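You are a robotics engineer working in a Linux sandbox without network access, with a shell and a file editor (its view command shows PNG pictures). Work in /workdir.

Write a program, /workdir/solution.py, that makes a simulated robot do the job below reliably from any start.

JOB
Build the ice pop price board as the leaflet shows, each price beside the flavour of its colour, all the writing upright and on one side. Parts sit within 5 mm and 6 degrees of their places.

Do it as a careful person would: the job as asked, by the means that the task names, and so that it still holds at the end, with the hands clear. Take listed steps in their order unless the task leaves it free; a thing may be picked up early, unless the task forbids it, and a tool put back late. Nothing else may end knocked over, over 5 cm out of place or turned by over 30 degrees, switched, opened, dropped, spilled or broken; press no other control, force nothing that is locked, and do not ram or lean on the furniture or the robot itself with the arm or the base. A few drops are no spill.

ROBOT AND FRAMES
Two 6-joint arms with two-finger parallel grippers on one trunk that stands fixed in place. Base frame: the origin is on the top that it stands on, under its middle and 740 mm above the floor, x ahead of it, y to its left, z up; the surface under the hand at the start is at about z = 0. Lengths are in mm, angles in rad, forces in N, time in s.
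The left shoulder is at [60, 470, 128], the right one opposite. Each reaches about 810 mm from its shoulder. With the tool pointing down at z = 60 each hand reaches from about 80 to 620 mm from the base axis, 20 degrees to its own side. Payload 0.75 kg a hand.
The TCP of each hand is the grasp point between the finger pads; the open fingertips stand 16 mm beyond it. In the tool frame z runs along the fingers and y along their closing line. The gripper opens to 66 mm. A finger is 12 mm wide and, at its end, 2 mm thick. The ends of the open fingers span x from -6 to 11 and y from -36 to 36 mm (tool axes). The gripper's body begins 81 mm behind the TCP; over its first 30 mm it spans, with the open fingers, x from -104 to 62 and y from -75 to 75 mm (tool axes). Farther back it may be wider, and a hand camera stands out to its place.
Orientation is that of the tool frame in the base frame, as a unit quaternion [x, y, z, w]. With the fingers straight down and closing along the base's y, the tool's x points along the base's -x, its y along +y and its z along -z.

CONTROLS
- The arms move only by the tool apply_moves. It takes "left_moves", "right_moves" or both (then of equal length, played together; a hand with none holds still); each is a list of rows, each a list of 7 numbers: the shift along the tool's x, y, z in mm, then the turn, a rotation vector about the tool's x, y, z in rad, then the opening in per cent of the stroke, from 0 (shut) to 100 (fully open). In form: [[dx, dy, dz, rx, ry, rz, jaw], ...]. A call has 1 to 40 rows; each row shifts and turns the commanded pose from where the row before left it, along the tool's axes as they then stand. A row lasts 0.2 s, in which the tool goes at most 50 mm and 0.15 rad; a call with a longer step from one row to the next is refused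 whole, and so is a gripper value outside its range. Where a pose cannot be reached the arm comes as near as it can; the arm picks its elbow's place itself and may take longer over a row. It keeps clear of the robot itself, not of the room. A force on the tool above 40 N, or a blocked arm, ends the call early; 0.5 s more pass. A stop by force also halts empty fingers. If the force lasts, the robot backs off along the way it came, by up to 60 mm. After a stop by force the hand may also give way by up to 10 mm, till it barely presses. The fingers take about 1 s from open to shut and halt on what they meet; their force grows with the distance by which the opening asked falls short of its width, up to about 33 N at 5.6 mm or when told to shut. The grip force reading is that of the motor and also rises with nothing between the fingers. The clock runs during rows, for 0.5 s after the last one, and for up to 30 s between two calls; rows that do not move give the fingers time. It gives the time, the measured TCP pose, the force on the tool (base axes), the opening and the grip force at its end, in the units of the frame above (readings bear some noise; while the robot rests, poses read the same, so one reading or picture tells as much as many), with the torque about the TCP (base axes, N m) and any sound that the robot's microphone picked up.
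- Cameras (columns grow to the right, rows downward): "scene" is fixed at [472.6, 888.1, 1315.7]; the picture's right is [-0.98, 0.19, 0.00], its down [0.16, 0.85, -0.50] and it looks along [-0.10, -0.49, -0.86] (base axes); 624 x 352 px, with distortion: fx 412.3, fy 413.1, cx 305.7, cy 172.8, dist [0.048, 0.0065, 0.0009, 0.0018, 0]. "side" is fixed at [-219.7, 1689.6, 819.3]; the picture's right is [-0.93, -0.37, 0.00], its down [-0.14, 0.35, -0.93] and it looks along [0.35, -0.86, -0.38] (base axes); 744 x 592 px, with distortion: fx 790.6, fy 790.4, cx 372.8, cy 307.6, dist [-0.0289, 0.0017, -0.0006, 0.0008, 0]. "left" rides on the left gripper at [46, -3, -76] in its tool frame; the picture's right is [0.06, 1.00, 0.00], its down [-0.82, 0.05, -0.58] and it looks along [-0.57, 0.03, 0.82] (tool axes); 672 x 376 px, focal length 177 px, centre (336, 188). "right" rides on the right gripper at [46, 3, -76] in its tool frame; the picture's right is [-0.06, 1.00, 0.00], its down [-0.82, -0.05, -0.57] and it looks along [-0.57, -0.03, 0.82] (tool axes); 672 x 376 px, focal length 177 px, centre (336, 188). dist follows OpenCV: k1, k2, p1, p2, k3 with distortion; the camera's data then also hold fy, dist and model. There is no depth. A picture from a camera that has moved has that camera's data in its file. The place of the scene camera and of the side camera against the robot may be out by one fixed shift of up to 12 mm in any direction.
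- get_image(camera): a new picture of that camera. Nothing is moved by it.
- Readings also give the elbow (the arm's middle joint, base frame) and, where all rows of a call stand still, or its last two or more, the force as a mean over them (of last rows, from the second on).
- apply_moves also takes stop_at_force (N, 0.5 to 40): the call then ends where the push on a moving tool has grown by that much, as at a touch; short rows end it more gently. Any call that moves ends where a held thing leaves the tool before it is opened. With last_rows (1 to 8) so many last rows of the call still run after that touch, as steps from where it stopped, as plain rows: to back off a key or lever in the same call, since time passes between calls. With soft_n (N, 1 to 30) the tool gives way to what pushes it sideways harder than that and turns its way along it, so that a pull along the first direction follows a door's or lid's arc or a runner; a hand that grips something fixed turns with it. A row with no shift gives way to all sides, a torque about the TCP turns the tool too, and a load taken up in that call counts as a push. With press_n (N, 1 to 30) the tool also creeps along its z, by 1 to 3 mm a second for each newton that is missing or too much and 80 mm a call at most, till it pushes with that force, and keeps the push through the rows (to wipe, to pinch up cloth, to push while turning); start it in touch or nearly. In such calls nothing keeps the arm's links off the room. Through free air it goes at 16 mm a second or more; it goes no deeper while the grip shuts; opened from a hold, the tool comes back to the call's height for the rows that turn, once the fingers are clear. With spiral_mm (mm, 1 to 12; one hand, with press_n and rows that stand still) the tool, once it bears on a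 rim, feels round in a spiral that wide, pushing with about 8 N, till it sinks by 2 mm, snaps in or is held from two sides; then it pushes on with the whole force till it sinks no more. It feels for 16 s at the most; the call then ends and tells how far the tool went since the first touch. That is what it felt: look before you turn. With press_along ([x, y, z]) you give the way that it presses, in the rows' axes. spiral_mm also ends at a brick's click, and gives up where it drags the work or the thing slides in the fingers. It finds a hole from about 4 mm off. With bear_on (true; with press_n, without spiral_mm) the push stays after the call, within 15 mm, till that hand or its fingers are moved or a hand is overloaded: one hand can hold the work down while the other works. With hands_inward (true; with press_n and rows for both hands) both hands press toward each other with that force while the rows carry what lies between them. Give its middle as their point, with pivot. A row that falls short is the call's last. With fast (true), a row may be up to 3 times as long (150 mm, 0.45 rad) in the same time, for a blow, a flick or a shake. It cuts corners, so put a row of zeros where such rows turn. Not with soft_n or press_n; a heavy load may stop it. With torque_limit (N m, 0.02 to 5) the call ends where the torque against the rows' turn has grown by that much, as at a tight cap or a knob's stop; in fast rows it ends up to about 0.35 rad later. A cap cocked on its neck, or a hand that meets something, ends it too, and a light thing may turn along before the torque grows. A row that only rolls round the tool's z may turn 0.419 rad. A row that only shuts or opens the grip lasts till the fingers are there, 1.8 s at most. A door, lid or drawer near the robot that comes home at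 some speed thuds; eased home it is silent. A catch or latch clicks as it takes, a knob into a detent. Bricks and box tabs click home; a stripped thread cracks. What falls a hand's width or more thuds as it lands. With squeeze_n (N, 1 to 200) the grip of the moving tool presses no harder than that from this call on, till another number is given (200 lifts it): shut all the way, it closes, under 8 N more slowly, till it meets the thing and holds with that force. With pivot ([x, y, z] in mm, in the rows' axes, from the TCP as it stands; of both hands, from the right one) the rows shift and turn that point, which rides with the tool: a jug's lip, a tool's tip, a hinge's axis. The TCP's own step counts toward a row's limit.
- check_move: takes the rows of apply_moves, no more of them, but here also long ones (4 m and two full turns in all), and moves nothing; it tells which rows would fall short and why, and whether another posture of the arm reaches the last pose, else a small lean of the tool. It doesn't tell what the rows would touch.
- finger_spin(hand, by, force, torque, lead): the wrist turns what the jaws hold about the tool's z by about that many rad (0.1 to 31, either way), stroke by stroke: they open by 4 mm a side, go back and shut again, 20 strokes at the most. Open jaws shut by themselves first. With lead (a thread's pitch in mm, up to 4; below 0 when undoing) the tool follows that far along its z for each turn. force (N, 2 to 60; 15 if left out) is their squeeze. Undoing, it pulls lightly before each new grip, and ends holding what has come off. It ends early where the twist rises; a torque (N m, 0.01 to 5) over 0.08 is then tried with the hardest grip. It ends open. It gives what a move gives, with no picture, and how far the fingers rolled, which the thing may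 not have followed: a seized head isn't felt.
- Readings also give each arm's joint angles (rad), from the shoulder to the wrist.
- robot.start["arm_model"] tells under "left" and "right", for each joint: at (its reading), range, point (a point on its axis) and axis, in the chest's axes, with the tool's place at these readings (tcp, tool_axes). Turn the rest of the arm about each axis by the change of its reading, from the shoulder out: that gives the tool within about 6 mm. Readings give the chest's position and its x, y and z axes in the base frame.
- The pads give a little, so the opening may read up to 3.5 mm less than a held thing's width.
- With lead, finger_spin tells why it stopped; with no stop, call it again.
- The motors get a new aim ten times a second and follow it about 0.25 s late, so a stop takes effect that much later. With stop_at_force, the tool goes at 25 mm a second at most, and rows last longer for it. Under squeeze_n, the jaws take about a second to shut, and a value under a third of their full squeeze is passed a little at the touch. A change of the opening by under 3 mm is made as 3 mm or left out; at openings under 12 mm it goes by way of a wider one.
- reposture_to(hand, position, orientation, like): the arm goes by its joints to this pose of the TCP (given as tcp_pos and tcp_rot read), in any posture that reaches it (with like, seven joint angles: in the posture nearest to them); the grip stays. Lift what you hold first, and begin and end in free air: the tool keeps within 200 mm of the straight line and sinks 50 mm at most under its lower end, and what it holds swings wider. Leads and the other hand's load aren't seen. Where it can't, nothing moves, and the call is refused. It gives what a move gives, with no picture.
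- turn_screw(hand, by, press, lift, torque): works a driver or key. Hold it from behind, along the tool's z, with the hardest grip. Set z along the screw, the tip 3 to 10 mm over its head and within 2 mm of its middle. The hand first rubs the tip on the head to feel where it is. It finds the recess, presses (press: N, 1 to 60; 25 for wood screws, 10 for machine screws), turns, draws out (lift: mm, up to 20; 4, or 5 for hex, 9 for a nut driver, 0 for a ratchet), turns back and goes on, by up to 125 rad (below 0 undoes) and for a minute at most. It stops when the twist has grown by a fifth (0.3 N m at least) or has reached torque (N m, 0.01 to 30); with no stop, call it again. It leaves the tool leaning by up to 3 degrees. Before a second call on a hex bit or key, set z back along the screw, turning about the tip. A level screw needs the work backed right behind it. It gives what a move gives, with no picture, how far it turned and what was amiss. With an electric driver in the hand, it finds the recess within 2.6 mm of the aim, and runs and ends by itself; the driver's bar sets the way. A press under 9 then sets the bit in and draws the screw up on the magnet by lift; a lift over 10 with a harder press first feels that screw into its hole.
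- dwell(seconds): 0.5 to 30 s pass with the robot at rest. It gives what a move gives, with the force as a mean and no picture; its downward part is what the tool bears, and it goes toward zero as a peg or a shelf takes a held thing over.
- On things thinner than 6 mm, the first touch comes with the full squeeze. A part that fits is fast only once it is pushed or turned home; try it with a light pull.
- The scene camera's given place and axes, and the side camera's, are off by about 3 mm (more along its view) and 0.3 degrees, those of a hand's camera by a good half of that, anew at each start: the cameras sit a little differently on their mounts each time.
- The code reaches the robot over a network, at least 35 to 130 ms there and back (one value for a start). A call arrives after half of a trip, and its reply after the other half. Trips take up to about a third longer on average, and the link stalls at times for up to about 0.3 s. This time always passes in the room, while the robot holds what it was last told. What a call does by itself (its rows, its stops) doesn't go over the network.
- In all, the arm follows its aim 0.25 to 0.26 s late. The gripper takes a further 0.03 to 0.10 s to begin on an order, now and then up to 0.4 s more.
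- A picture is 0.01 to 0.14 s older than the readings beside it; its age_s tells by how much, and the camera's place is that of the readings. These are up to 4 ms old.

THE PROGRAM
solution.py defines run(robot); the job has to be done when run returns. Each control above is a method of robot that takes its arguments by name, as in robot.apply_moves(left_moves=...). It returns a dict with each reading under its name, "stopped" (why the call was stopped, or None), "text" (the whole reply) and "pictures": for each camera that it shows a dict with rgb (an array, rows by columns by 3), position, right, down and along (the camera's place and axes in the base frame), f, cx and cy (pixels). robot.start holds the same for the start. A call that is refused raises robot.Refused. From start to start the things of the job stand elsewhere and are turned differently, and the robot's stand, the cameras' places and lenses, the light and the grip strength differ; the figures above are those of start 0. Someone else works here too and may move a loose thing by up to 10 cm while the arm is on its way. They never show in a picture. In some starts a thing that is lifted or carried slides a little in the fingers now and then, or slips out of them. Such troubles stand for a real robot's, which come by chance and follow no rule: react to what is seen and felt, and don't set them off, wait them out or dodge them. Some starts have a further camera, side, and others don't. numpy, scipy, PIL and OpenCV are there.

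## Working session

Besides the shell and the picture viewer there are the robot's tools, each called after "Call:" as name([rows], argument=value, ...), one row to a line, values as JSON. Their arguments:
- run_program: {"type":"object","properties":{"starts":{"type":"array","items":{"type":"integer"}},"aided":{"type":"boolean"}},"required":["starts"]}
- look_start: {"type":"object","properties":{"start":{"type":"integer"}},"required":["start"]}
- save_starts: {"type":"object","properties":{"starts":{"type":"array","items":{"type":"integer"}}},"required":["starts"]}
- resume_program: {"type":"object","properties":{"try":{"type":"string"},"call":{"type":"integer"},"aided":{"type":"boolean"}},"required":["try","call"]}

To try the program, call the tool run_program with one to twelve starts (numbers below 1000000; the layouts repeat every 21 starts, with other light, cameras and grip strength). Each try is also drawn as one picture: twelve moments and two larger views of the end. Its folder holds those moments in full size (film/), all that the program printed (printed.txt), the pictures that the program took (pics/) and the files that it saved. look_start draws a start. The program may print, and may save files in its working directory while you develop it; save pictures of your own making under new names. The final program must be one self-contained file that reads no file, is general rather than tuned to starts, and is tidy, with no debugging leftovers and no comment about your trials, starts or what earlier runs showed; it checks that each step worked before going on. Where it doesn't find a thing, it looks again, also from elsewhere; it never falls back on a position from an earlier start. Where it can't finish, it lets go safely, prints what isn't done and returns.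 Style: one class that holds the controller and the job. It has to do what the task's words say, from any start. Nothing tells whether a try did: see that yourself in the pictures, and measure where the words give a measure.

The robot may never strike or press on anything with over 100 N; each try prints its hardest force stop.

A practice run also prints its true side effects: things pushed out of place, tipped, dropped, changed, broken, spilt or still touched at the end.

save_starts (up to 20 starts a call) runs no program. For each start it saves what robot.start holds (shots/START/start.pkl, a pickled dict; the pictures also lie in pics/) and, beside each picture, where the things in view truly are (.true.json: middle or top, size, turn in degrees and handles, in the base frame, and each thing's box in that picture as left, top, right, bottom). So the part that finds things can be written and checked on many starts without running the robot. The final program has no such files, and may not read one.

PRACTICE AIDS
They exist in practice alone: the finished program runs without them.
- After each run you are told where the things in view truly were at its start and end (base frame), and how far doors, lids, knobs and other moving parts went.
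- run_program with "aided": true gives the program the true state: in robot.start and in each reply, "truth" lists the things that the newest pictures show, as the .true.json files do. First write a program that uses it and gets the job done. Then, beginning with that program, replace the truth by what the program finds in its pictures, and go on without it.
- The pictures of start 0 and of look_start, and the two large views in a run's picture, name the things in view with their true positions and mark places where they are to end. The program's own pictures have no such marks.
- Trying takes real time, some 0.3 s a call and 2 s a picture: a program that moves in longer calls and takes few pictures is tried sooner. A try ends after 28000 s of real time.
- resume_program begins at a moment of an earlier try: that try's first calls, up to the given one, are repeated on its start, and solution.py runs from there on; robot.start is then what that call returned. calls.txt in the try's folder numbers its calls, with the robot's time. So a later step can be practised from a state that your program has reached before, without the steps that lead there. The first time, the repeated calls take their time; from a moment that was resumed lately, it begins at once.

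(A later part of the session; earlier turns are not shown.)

Call:
run_program(starts=[85,86,88,89,90,92,95,108])

```text
start 85: the program ran to its end; ended at 881 s after 467 calls; force stops 0; side effects: none; picture: runs/031_start85/film.png
truly, at the start (base frame, mm): price board foot middle [300.0, 42.0, 20.0], turned -90.0 degrees; grooved post middle [526.0, 102.0, 110.0], turned -115.0 degrees; grooved post middle [496.0, 39.0, 110.0], turned -115.0 degrees; grooved post middle [466.0, -24.0, 110.0], turned -115.0 degrees; coconut slat middle [306.0, 372.0, 16.0], turned -81.0 degrees; white price tile middle [306.0, -348.0, 16.0], turned 99.0 degrees; strawberry slat middle [477.0, 292.0, 16.0], turned -92.0 degrees; pink price tile middle [95.0, -204.0, 16.0], turned 101.0 degrees; mango slat middle [230.0, 392.0, 16.0], turned 89.0 degrees; yellow price tile middle [572.0, -329.0, 16.0], turned 109.0 degrees; chocolate slat middle [397.0, 322.0, 16.0], turned 95.0 degrees; brown price tile middle [172.0, -150.0, 16.0], turned 85.0 degrees; lime slat middle [63.0, 135.0, 16.0], turned 77.0 degrees; green price tile middle [363.0, -234.0, 16.0], turned -153.0 degrees; headboard middle [454.0, -275.0, 39.0], turned -87.0 degrees; post block middle [496.0, 39.0, 19.0], turned -115.0 degrees
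truly, at the end (base frame, mm): price board foot middle [300.0, 42.0, 20.0], turned -90.0 degrees; grooved post middle [300.0, -3.0, 113.0], turned -90.0 degrees; grooved post middle [300.0, 173.0, 113.0], turned -90.0 degrees; grooved post middle [299.0, -89.0, 113.0], turned -90.0 degrees; coconut slat middle [300.0, 86.0, 184.0], turned -90.0 degrees; white price tile middle [300.0, -47.0, 184.0], turned -90.0 degrees; strawberry slat middle [300.0, 86.0, 152.0], turned -90.0 degrees; pink price tile middle [300.0, -47.0, 152.0], turned -90.0 degrees; mango slat middle [300.0, 86.0, 120.0], turned -90.0 degrees; yellow price tile middle [299.0, -45.0, 120.0], turned -90.0 degrees; chocolate slat middle [301.0, 84.0, 88.0], turned -90.0 degrees; brown price tile middle [300.0, -46.0, 88.0], turned -91.0 degrees; lime slat middle [300.0, 84.0, 56.0], turned -90.0 degrees; green price tile middle [299.0, -46.0, 56.0], turned -90.0 degrees; headboard middle [300.0, 42.0, 241.0], turned -90.0 degrees
The price board is built.

start 86: the program ran to its end; ended at 1037 s after 567 calls; force stops 0; side effects: none; picture: runs/031_start86/film.png
truly, at the start (base frame, mm): price board foot middle [328.0, 35.0, 20.0], turned -82.0 degrees; grooved post middle [551.0, 51.0, 110.0], turned -119.0 degrees; grooved post middle [517.0, -10.0, 110.0], turned -119.0 degrees; grooved post middle [484.0, -71.0, 110.0], turned -119.0 degrees; coconut slat middle [340.0, 442.0, 16.0], turned -87.0 degrees; white price tile middle [424.0, -238.0, 16.0], turned -118.0 degrees; strawberry slat middle [526.0, 290.0, 16.0], turned -97.0 degrees; pink price tile middle [158.0, -113.0, 16.0], turned 122.0 degrees; mango slat middle [87.0, 165.0, 16.0], turned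 87.0 degrees; yellow price tile middle [524.0, -264.0, 16.0], turned -28.0 degrees; chocolate slat middle [447.0, 333.0, 16.0], turned -82.0 degrees; brown price tile middle [57.0, -241.0, 16.0], turned 97.0 degrees; lime slat middle [217.0, 306.0, 16.0], turned -116.0 degrees; green price tile middle [305.0, -215.0, 16.0], turned -162.0 degrees; headboard middle [338.0, -422.0, 39.0], turned -11.0 degrees; post block middle [517.0, -10.0, 19.0], turned -119.0 degrees
truly, at the end (base frame, mm): price board foot middle [328.0, 35.0, 20.0], turned -81.0 degrees; grooved post middle [308.0, 165.0, 113.0], turned -82.0 degrees; grooved post middle [348.0, -95.0, 113.0], turned -81.0 degrees; grooved post middle [334.0, -9.0, 113.0], turned -81.0 degrees; coconut slat middle [321.0, 79.0, 184.0], turned -82.0 degrees; white price tile middle [342.0, -52.0, 184.0], turned -81.0 degrees; strawberry slat middle [321.0, 79.0, 152.0], turned -82.0 degrees; pink price tile middle [341.0, -52.0, 152.0], turned -81.0 degrees; mango slat middle [321.0, 79.0, 120.0], turned -81.0 degrees; yellow price tile middle [341.0, -52.0, 120.0], turned -81.0 degrees; chocolate slat middle [321.0, 78.0, 88.0], turned -81.0 degrees; brown price tile middle [341.0, -51.0, 88.0], turned -82.0 degrees; lime slat middle [321.0, 78.0, 56.0], turned -81.0 degrees; green price tile middle [341.0, -53.0, 56.0], turned -81.0 degrees; headboard middle [328.0, 35.0, 241.0], turned -81.0 degrees
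the brown tile has slipped out of the right hand
the brown tile has slipped out of the right hand
The price board is built.

start 88: the program ran to its end; ended at 940 s after 527 calls; force stops 0; side effects: none; picture: runs/031_start88/film.png
truly, at the start (base frame, mm): price board foot middle [297.0, 47.0, 20.0], turned -105.0 degrees; grooved post middle [488.0, 96.0, 110.0], turned -90.0 degrees; grooved post middle [488.0, 26.0, 110.0], turned -90.0 degrees; grooved post middle [488.0, -44.0, 110.0], turned -90.0 degrees; coconut slat middle [342.0, 348.0, 16.0], turned -80.0 degrees; white price tile middle [264.0, -242.0, 16.0], turned -13.0 degrees; strawberry slat middle [549.0, 256.0, 16.0], turned 98.0 degrees; pink price tile middle [72.0, -154.0, 16.0], turned -94.0 degrees; mango slat middle [142.0, 269.0, 16.0], turned -3.0 degrees; yellow price tile middle [597.0, -83.0, 16.0], turned 86.0 degrees; chocolate slat middle [442.0, 382.0, 16.0], turned -87.0 degrees; brown price tile middle [184.0, -361.0, 16.0], turned 87.0 degrees; lime slat middle [262.0, 376.0, 16.0], turned -89.0 degrees; green price tile middle [145.0, 123.0, 16.0], turned -102.0 degrees; headboard middle [554.0, -305.0, 39.0], turned 60.0 degrees; yellow enamel tin middle [718.0, -530.0, 38.0], turned -90.0 degrees
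truly, at the end (base frame, mm): price board foot middle [297.0, 47.0, 20.0], turned -105.0 degrees; grooved post middle [286.0, 4.0, 113.0], turned -105.0 degrees; grooved post middle [330.0, 174.0, 113.0], turned -104.0 degrees; grooved post middle [264.0, -80.0, 113.0], turned -105.0 degrees; coconut slat middle [308.0, 90.0, 184.0], turned -104.0 degrees; white price tile middle [275.0, -39.0, 184.0], turned -105.0 degrees; strawberry slat middle [308.0, 89.0, 152.0], turned -104.0 degrees; pink price tile middle [275.0, -37.0, 152.0], turned -105.0 degrees; mango slat middle [308.0, 90.0, 120.0], turned -104.0 degrees; yellow price tile middle [275.0, -39.0, 120.0], turned -105.0 degrees; chocolate slat middle [307.0, 90.0, 88.0], turned -104.0 degrees; brown price tile middle [274.0, -39.0, 88.0], turned -105.0 degrees; lime slat middle [308.0, 89.0, 56.0], turned -104.0 degrees; green price tile middle [275.0, -38.0, 56.0], turned -105.0 degrees; headboard middle [297.0, 47.0, 241.0], turned -104.0 degrees
The price board is built.

start 89: the program ran to its end; ended at 1022 s after 559 calls; force stops 0; side effects: none; picture: runs/031_start89/film.png
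truly, at the start (base frame, mm): price board foot middle [334.0, -68.0, 20.0], turned -85.0 degrees; grooved post middle [462.0, -70.0, 110.0], turned -90.0 degrees; grooved post middle [463.0, -140.0, 110.0], turned -90.0 degrees; grooved post middle [463.0, -210.0, 110.0], turned -90.0 degrees; coconut slat middle [294.0, 226.0, 16.0], turned -123.0 degrees; white price tile middle [397.0, -431.0, 16.0], turned -93.0 degrees; strawberry slat middle [484.0, 192.0, 16.0], turned -73.0 degrees; pink price tile middle [202.0, -518.0, 16.0], turned 89.0 degrees; mango slat middle [173.0, 291.0, 16.0], turned 89.0 degrees; yellow price tile middle [204.0, -115.0, 16.0], turned 127.0 degrees; chocolate slat middle [395.0, 208.0, 16.0], turned -99.0 degrees; brown price tile middle [113.0, -189.0, 16.0], turned -60.0 degrees; lime slat middle [193.0, 69.0, 16.0], turned -74.0 degrees; green price tile middle [402.0, -305.0, 16.0], turned -55.0 degrees; headboard middle [561.0, -178.0, 39.0], turned -102.0 degrees; post block middle [463.0, -140.0, 19.0], turned -90.0 degrees
truly, at the end (base frame, mm): price board foot middle [334.0, -68.0, 20.0], turned -85.0 degrees; grooved post middle [323.0, 63.0, 113.0], turned -85.0 degrees; grooved post middle [345.0, -199.0, 113.0], turned -85.0 degrees; grooved post middle [338.0, -113.0, 113.0], turned 94.0 degrees; coconut slat middle [331.0, -25.0, 184.0], turned -86.0 degrees; white price tile middle [341.0, -157.0, 184.0], turned -85.0 degrees; strawberry slat middle [331.0, -25.0, 152.0], turned -85.0 degrees; pink price tile middle [341.0, -155.0, 152.0], turned -86.0 degrees; mango slat middle [331.0, -26.0, 120.0], turned -85.0 degrees; yellow price tile middle [341.0, -157.0, 120.0], turned -85.0 degrees; chocolate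 slat middle [330.0, -24.0, 88.0], turned -85.0 degrees; brown price tile middle [341.0, -157.0, 88.0], turned -85.0 degrees; lime slat middle [331.0, -24.0, 56.0], turned -85.0 degrees; green price tile middle [341.0, -156.0, 56.0], turned -86.0 degrees; headboard middle [335.0, -69.0, 241.0], turned -85.0 degrees
the right hand doesn't reach the pink tile in this way
the right hand doesn't reach the pink tile in this way
the white slat has slipped out of the left hand
the white slat has slipped out of the left hand
The price board is built.

start 90: the program ran to its end; ended at 931 s after 512 calls; force stops 0; side effects: none; picture: runs/031_start90/film.png
truly, at the start (base frame, mm): price board foot middle [334.0, -64.0, 20.0], turned -90.0 degrees; grooved post middle [508.0, 20.0, 110.0], turned -75.0 degrees; grooved post middle [526.0, -48.0, 110.0], turned -75.0 degrees; grooved post middle [544.0, -115.0, 110.0], turned -75.0 degrees; coconut slat middle [520.0, 388.0, 16.0], turned 79.0 degrees; white price tile middle [345.0, -539.0, 16.0], turned 122.0 degrees; strawberry slat middle [500.0, 195.0, 16.0], turned 134.0 degrees; pink price tile middle [538.0, -305.0, 16.0], turned 55.0 degrees; mango slat middle [235.0, 364.0, 16.0], turned 80.0 degrees; yellow price tile middle [455.0, -261.0, 16.0], turned -100.0 degrees; chocolate slat middle [384.0, 373.0, 16.0], turned -61.0 degrees; brown price tile middle [138.0, -343.0, 16.0], turned 22.0 degrees; lime slat middle [136.0, 55.0, 16.0], turned -3.0 degrees; green price tile middle [218.0, -252.0, 16.0], turned -17.0 degrees; headboard middle [398.0, -421.0, 39.0], turned -6.0 degrees; post block middle [526.0, -48.0, 19.0], turned -75.0 degrees
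truly, at the end (base frame, mm): price board foot middle [334.0, -64.0, 20.0], turned -90.0 degrees; grooved post middle [334.0, 67.0, 113.0], turned -90.0 degrees; grooved post middle [333.0, -195.0, 113.0], turned -90.0 degrees; grooved post middle [333.0, -110.0, 113.0], turned -90.0 degrees; coconut slat middle [335.0, -21.0, 184.0], turned -90.0 degrees; white price tile middle [334.0, -152.0, 184.0], turned -90.0 degrees; strawberry slat middle [335.0, -22.0, 152.0], turned -90.0 degrees; pink price tile middle [334.0, -152.0, 152.0], turned -90.0 degrees; mango slat middle [334.0, -22.0, 120.0], turned -90.0 degrees; yellow price tile middle [334.0, -153.0, 120.0], turned -90.0 degrees; chocolate slat middle [333.0, -21.0, 88.0], turned -90.0 degrees; brown price tile middle [333.0, -153.0, 88.0], turned -90.0 degrees; lime slat middle [333.0, -20.0, 56.0], turned -90.0 degrees; green price tile middle [334.0, -153.0, 56.0], turned -90.0 degrees; headboard middle [334.0, -65.0, 241.0], turned -90.0 degrees
The price board is built.

start 92: the program ran to its end; ended at 920 s after 514 calls; force stops 0; side effects: none; picture: runs/031_start92/film.png
truly, at the start (base frame, mm): price board foot middle [281.0, -55.0, 20.0], turned -95.0 degrees; grooved post middle [512.0, 47.0, 110.0], turned -96.0 degrees; grooved post middle [505.0, -23.0, 110.0], turned -96.0 degrees; grooved post middle [498.0, -93.0, 110.0], turned -96.0 degrees; coconut slat middle [301.0, 190.0, 16.0], turned -170.0 degrees; white price tile middle [148.0, -232.0, 16.0], turned -64.0 degrees; strawberry slat middle [450.0, 379.0, 16.0], turned -179.0 degrees; pink price tile middle [91.0, 1.0, 16.0], turned 114.0 degrees; mango slat middle [240.0, 387.0, 16.0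], turned 3.0 degrees; yellow price tile middle [493.0, -463.0, 16.0], turned -4.0 degrees; chocolate slat middle [471.0, 190.0, 16.0], turned -101.0 degrees; brown price tile middle [256.0, -441.0, 16.0], turned 168.0 degrees; lime slat middle [105.0, 128.0, 16.0], turned -50.0 degrees; green price tile middle [402.0, -308.0, 16.0], turned -70.0 degrees; headboard middle [670.0, -132.0, 39.0], turned -53.0 degrees; post block middle [505.0, -23.0, 19.0], turned -96.0 degrees
truly, at the end (base frame, mm): price board foot middle [281.0, -55.0, 20.0], turned -95.0 degrees; grooved post middle [292.0, 77.0, 113.0], turned -95.0 degrees; grooved post middle [271.0, -185.0, 113.0], turned -95.0 degrees; grooved post middle [278.0, -99.0, 113.0], turned -94.0 degrees; coconut slat middle [285.0, -10.0, 184.0], turned -94.0 degrees; white price tile middle [275.0, -141.0, 184.0], turned -95.0 degrees; strawberry slat middle [285.0, -9.0, 152.0], turned -95.0 degrees; pink price tile middle [275.0, -141.0, 152.0], turned -95.0 degrees; mango slat middle [285.0, -10.0, 120.0], turned -95.0 degrees; yellow price tile middle [275.0, -141.0, 120.0], turned -94.0 degrees; chocolate slat middle [284.0, -10.0, 88.0], turned -95.0 degrees; brown price tile middle [275.0, -141.0, 88.0], turned -94.0 degrees; lime slat middle [285.0, -11.0, 56.0], turned -95.0 degrees; green price tile middle [274.0, -143.0, 56.0], turned -94.0 degrees; headboard middle [282.0, -53.0, 241.0], turned -95.0 degrees
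the left hand doesn't get to the post 3
the pink tile doesn't show in the hand as it should
The price board is built.

start 95: the program ran to its end; ended at 979 s after 528 calls; force stops 0; side effects: none; picture: runs/031_start95/film.png
truly, at the start (base frame, mm): price board foot middle [167.0, -151.0, 20.0], turned 8.0 degrees; grooved post middle [428.0, 40.0, 110.0], turned -90.0 degrees; grooved post middle [428.0, -30.0, 110.0], turned -90.0 degrees; grooved post middle [428.0, -100.0, 110.0], turned -90.0 degrees; coconut slat middle [390.0, 342.0, 16.0], turned -107.0 degrees; white price tile middle [252.0, -298.0, 16.0], turned -57.0 degrees; strawberry slat middle [434.0, 212.0, 16.0], turned 172.0 degrees; pink price tile middle [308.0, -410.0, 16.0], turned -46.0 degrees; mango slat middle [93.0, 119.0, 16.0], turned -8.0 degrees; yellow price tile middle [426.0, -261.0, 16.0], turned 161.0 degrees; chocolate slat middle [422.0, 131.0, 16.0], turned -180.0 degrees; brown price tile middle [-10.0, -324.0, 16.0], turned 81.0 degrees; lime slat middle [263.0, 118.0, 16.0], turned -95.0 degrees; green price tile middle [438.0, -191.0, 16.0], turned -164.0 degrees; headboard middle [531.0, -94.0, 39.0], turned 92.0 degrees; post block middle [428.0, -30.0, 19.0], turned -90.0 degrees
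truly, at the end (base frame, mm): price board foot middle [167.0, -151.0, 20.0], turned 8.0 degrees; grooved post middle [297.0, -134.0, 113.0], turned -173.0 degrees; grooved post middle [211.0, -145.0, 113.0], turned -172.0 degrees; grooved post middle [37.0, -168.0, 113.0], turned -172.0 degrees; coconut slat middle [123.0, -156.0, 184.0], turned 8.0 degrees; white price tile middle [254.0, -139.0, 184.0], turned 7.0 degrees; strawberry slat middle [123.0, -157.0, 152.0], turned 8.0 degrees; pink price tile middle [255.0, -140.0, 152.0], turned 7.0 degrees; mango slat middle [123.0, -157.0, 120.0], turned 8.0 degrees; yellow price tile middle [254.0, -139.0, 120.0], turned 7.0 degrees; chocolate slat middle [123.0, -157.0, 88.0], turned 8.0 degrees; brown price tile middle [254.0, -139.0, 88.0], turned 7.0 degrees; lime slat middle [124.0, -156.0, 56.0], turned 8.0 degrees; green price tile middle [254.0, -139.0, 56.0], turned 7.0 degrees; headboard middle [167.0, -151.0, 241.0], turned 8.0 degrees
The price board is built.

start 108: the program ran to its end; ended at 1092 s after 621 calls; force stops 0; side effects: none; picture: runs/031_start108/film.png
truly, at the start (base frame, mm): price board foot middle [337.0, -34.0, 20.0], turned 82.0 degrees; grooved post middle [489.0, -36.0, 110.0], turned -91.0 degrees; grooved post middle [488.0, -106.0, 110.0], turned -91.0 degrees; grooved post middle [486.0, -176.0, 110.0], turned -91.0 degrees; coconut slat middle [327.0, 267.0, 16.0], turned -69.0 degrees; white price tile middle [101.0, -248.0, 16.0], turned 5.0 degrees; strawberry slat middle [483.0, 141.0, 16.0], turned -95.0 degrees; pink price tile middle [190.0, -52.0, 16.0], turned 61.0 degrees; mango slat middle [161.0, 62.0, 16.0], turned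 39.0 degrees; yellow price tile middle [67.0, -82.0, 16.0], turned -30.0 degrees; chocolate slat middle [410.0, 277.0, 16.0], turned -95.0 degrees; brown price tile middle [236.0, -338.0, 16.0], turned -116.0 degrees; lime slat middle [145.0, 261.0, 16.0], turned -135.0 degrees; green price tile middle [423.0, -276.0, 16.0], turned 63.0 degrees; headboard middle [632.0, -315.0, 39.0], turned 156.0 degrees; post block middle [488.0, -106.0, 19.0], turned -91.0 degrees
truly, at the end (base frame, mm): price board foot middle [337.0, -34.0, 20.0], turned 82.0 degrees; grooved post middle [355.0, 96.0, 113.0], turned -98.0 degrees; grooved post middle [343.0, 10.0, 113.0], turned -98.0 degrees; grooved post middle [319.0, -164.0, 113.0], turned -98.0 degrees; coconut slat middle [330.0, -78.0, 184.0], turned 82.0 degrees; white price tile middle [348.0, 52.0, 184.0], turned 82.0 degrees; strawberry slat middle [331.0, -78.0, 152.0], turned 83.0 degrees; pink price tile middle [349.0, 52.0, 152.0], turned 82.0 degrees; mango slat middle [330.0, -78.0, 120.0], turned 82.0 degrees; yellow price tile middle [349.0, 52.0, 120.0], turned 82.0 degrees; chocolate slat middle [330.0, -78.0, 88.0], turned 82.0 degrees; brown price tile middle [349.0, 53.0, 88.0], turned 83.0 degrees; lime slat middle [331.0, -77.0, 56.0], turned 82.0 degrees; green price tile middle [349.0, 53.0, 56.0], turned 82.0 degrees; headboard middle [337.0, -34.0, 241.0], turned 82.0 degrees
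the headboard doesn't go in
The price board is built.
```

```bash
cd /workdir && cp -r src src_031; for d in runs/031_*; do echo $d $(awk '/DIP/ && $NF>7 {print $1,$4 $5 ":" $NF}' $d/log.txt | uniq | cut -d' ' -f2); done; for r in 108; do awk '/INSERT headboard/{f=1} f{print; n++} /INSPECT/&&f{exit}' runs/031_start$r/log.txt | sed -E 's/ +/ /g' | cut -c1-130 | grep -v "mv . 1 " | uniq; done; grep SEAT runs/031_start108/log.txt | tail -14 | grep -E "post|head"
```

```text
runs/031_start108 greenslat:8.2 headboard13.7:13.7 headboard14.7:14.7 headboard13.4:13.4 headboard14.5:14.5
runs/031_start85
runs/031_start86 post2:13.8
runs/031_start88
runs/031_start89 yellowslat:7.9
runs/031_start90
runs/031_start92 pinktile:13.4
runs/031_start95
 1007 c551 INSERT headboard
 1019 c555 pic 173 left ok 10 bad p2:0.54/19/1 HELD 0.91/70 d -0.1 -0.8 0.6 | -0.1 0.6 -0.5
 1019 c556 pic 174 right ok 3 bad HELD 0.97/43 d -0.4 0.4 0.5 | 0.2 -0.1 0.3
 1019 c556 grip 0.3 0.0 -0.2 | -0.0 -0.4 -0.1 gap 7.6 to goal -2.4 1.5 0.0 | -0.0 0.7 -0.6 h 40.3
 1020 c557 mv r 2 z 273 miss 0.2 -0.9 -2.5 | 0.4 F 4 6 1
 1020 c558 pic 175 left ok 10 bad p1:0.47/12/1 HELD 0.90/77 d 0.1 -0.0 0.2 | 0.0 -0.0 -0.2
 1020 c559 pic 176 right ok 3 bad HELD 0.91/43 d -0.1 0.1 -0.0 | 0.0 -0.0 0.1
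 1020 c559 grip 0.2 0.0 -0.2 | 0.0 -0.3 -0.1 gap 7.6 to goal -0.6 -0.5 0.0 | 0.3 0.3 -0.0 h 20.9
 1025 c563 mv r 3 z 267 miss 0.1 1.1 13.4 | 1.7 F 3 4 7
 1025 c564 pic 177 left ok 8 bad p2:0.58/19/1 p1:0.41/12/3 wt:0.56/28/4 HELD 0.92/76 d -1.2 -0.2 -0.1 | -0.0 1.6 -0.2
 1025 c565 pic 178 right ok 3 bad HELD 0.93/43 d -0.1 0.1 0.2 | -0.0 -0.0 -0.0
 1025 c565 grip 0.4 0.0 -0.2 | -0.1 -1.8 -0.2 gap 7.6 to goal -0.1 0.2 0.0 | -0.7 0.1 0.3 h 14.3
 1025 c565 DIP headboard 13.7
 1027 c566 mv r 3 z 306 miss -1.1 0.5 3.4 | 0.4 F -3 -4 -5
 1028 c567 mv r 3 z 275 miss -0.1 0.9 0.2 | 0.2 F 4 5 1
 1028 c568 pic 179 left ok 10 bad p1:0.47/12/2 HELD 0.87/75 d 0.2 -0.1 0.2 | 0.0 0.0 -0.1
 1028 c569 pic 180 right ok 3 bad HELD 0.90/43 d -0.1 0.1 0.3 | -0.0 -0.0 0.0
 1028 c569 grip 0.4 0.0 -0.1 | -0.1 -1.9 -0.2 gap 7.6 to goal -0.6 0.9 0.0 | -0.0 0.3 -0.0 h 23.4
 1032 c572 mv r 3 z 259 miss -0.5 0.0 6.2 | 0.8 F 3 5 3
 1032 c573 pic 181 left ok 9 bad p3:0.57/18/1 p1:0.51/9/2 HELD 0.82/62 d -2.4 -0.0 0.6 | -0.0 3.7 -0.1
 1032 c574 pic 182 right ok 3 bad HELD 0.85/45 d 0.1 -0.0 0.0 | -0.0 -0.1 0.1
 1032 c574 grip 1.2 -0.0 0.1 | -0.1 -5.4 -0.2 gap 7.6 to goal -3.0 -0.2 0.0 | -0.3 3.0 -0.1 h 7.9
 1032 c574 DIP headboard 14.7
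 1034 c575 mv r 3 z 298 miss -1.9 0.6 2.1 | 0.2 F -2 -5 -5
 1035 c576 mv r 2 z 274 miss -0.7 -0.9 -0.4 | 0.3 F 3 4 0
 1035 c577 pic 183 left ok 10 bad p1:0.45/12/2 HELD 0.89/76 d 0.6 -0.2 0.0 | -0.0 -0.1 -0.1
 1035 c578 pic 184 right ok 3 bad HELD 0.85/46 d -0.1 0.0 0.0 | 0.1 -0.1 0.0
 1035 c578 grip 1.4 0.0 -0.1 | -0.0 -5.2 -0.2 gap 7.6 to goal -0.8 -1.0 0.0 | 0.1 0.1 -0.3 h 22.6
 1038 c580 mv r 3 z 259 miss -0.1 0.0 5.9 | 0.9 F 3 4 2
 1038 c581 pic 185 left ok 11 bad HELD 0.86/62 d -4.4 0.1 0.6 | -0.0 3.3 0.0
 1038 c582 pic 186 right ok 2 bad HELD 0.76/43 d 0.3 0.1 0.0 | 0.1 -0.1 0.2
 1038 c582 grip 0.4 -0.0 0.8 | 0.1 -8.4 -0.1 gap 7.6 to goal -4.1 0.0 0.0 | -0.3 2.6 0.1 h 7.4
 1038 c582 DIP headboard 13.4
 1040 c583 mv r 3 z 297 miss -0.7 0.9 2.2 | 0.6 F -3 -4 -4
 1041 c584 mv r 2 z 276 miss -1.2 -0.6 1.7 | 0.3 F 3 4 1
 1041 c585 pic 187 left ok 11 bad HELD 0.84/75 d 0.9 -0.2 -0.3 | 0.0 -0.1 -0.0
 1041 c586 pic 188 right ok 3 bad HELD 0.74/43 d -0.0 0.1 0.1 | 0.1 -0.1 0.1
 1041 c586 grip 0.6 -0.0 0.5 | 0.2 -8.3 -0.1 gap 7.6 to goal -0.4 -1.3 0.0 | -0.1 -0.2 0.2 h 24.0
 1048 c592 mv r 3 z 258 miss 1.4 0.1 5.8 | 0.7 F 2 4 3
 1048 c593 pic 189 left ok 11 bad HELD 0.84/62 d -3.0 0.4 1.2 | -0.0 3.5 -0.0
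 1048 c594 pic 190 right ok 1 bad HELD 0.66/39 d -0.1 -0.1 -0.2 | 0.1 0.0 -0.2
 1048 c594 grip 0.9 0.0 1.2 | 0.2 -11.8 -0.3 gap 7.6 to goal -1.4 0.2 0.0 | -0.1 2.9 -0.0 h 7.9
 1048 c594 DIP headboard 14.5
 1050 c595 mv r 3 z 296 miss -0.8 0.2 1.2 | 0.3 F -2 -3 -5
 1050 c595 TROUBLE the headboard doesn't go in
 1050 c595 WITHDRAW
 1050 c595 SEAT headboard -6.5 306.4 -162.7 | -98.7 -112.7 -31.7
 1050 c595 plan 6.7 right None cpu 0
 1050 c595 INSERT headboard
 1051 c596 mv r 2 z 289 miss 0.3 0.9 -0.4 | 0.4 F 3 6 1
 1054 c597 mv l 9 z 279 miss -0.4 0.4 -0.7 | 0.3 F -1 5 -3
 1054 c598 pic 191 left ok 11 bad HELD 0.97/55 d 1.9 0.0 0.7 | 0.0 -0.2 0.0
 1054 c599 pic 192 right ok 1 bad HELD 0.62/43 d -0.1 -0.0 -0.7 | 0.0 0.3 0.0
 1054 c599 grip 2.3 0.0 0.6 | 0.3 -11.8 -0.3 gap 7.6 to goal 3.6 0.7 0.0 | 0.2 0.2 0.1 h 39.2
 1055 c600 mv r 2 z 274 miss -0.2 0.2 0.3 | 0.1 F 4 5 0
 1055 c601 pic 193 left ok 11 bad HELD 0.96/49 d -0.2 -0.1 0.0 | 0.1 0.1 0.0
 1055 c602 pic 194 right ok 1 bad HELD 0.61/42 d -0.4 -0.1 -0.2 | 0.1 -0.0 0.0
 1055 c602 grip 1.9 0.1 0.5 | 0.4 -11.9 -0.3 gap 7.6 to goal -0.7 -0.1 0.0 | 0.2 0.3 0.1 h 23.2
 1062 c608 mv r 3 z 253 miss 0.5 0.1 1.3 | 0.3 F 2 2 0
 1062 c609 pic 195 left ok 10 bad HELD 0.87/56 d 0.3 0.1 -0.3 | -0.1 0.0 -0.0
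 1062 c610 pic 196 right ok 0 bad head:0.57/43/1 HELD 0.57/43 d 0.1 -0.0 0.2 | 0.0 0.0 -0.0
 1062 c610 grip 2.0 0.1 0.2 | 0.3 -11.9 -0.3 gap 7.6 to goal 0.8 0.1 0.0 | -0.0 0.0 0.1 h 1.9
 1062 c610 DIP headboard 0.9
 1064 c611 mv r 2 z 251 miss 2.0 0.4 5.8 | 1.0 F 3 2 5
 1064 c611 LET_GO headboard 
 1066 c613 mv r 5 z 315 miss -1.2 -0.0 5.2 | 0.7 F -2 -4 -3
 1069 c614 mv l 9 z 324 miss 0.6 -1.8 0.1 | 0.2 F 1 -5 3
 1069 c615 pic 197 left ok 9 bad
 1069 c615 SEAT headboard -0.4 -0.1 0.6 | -0.1 -0.0 0.2
 1069 c615 INSPECT
 1092 c621 SEAT post 1 -0.5 0.9 -0.0 | -0.0 -0.2 0.1
 1092 c621 SEAT post 2 0.1 -0.2 0.3 | 0.2 -0.2 0.1
 1092 c621 SEAT post 3 0.7 -0.6 0.5 | 0.2 -0.1 0.2
 1092 c621 SEAT headboard 0.0 -0.3 0.7 | -0.0 -0.1 -0.2
```

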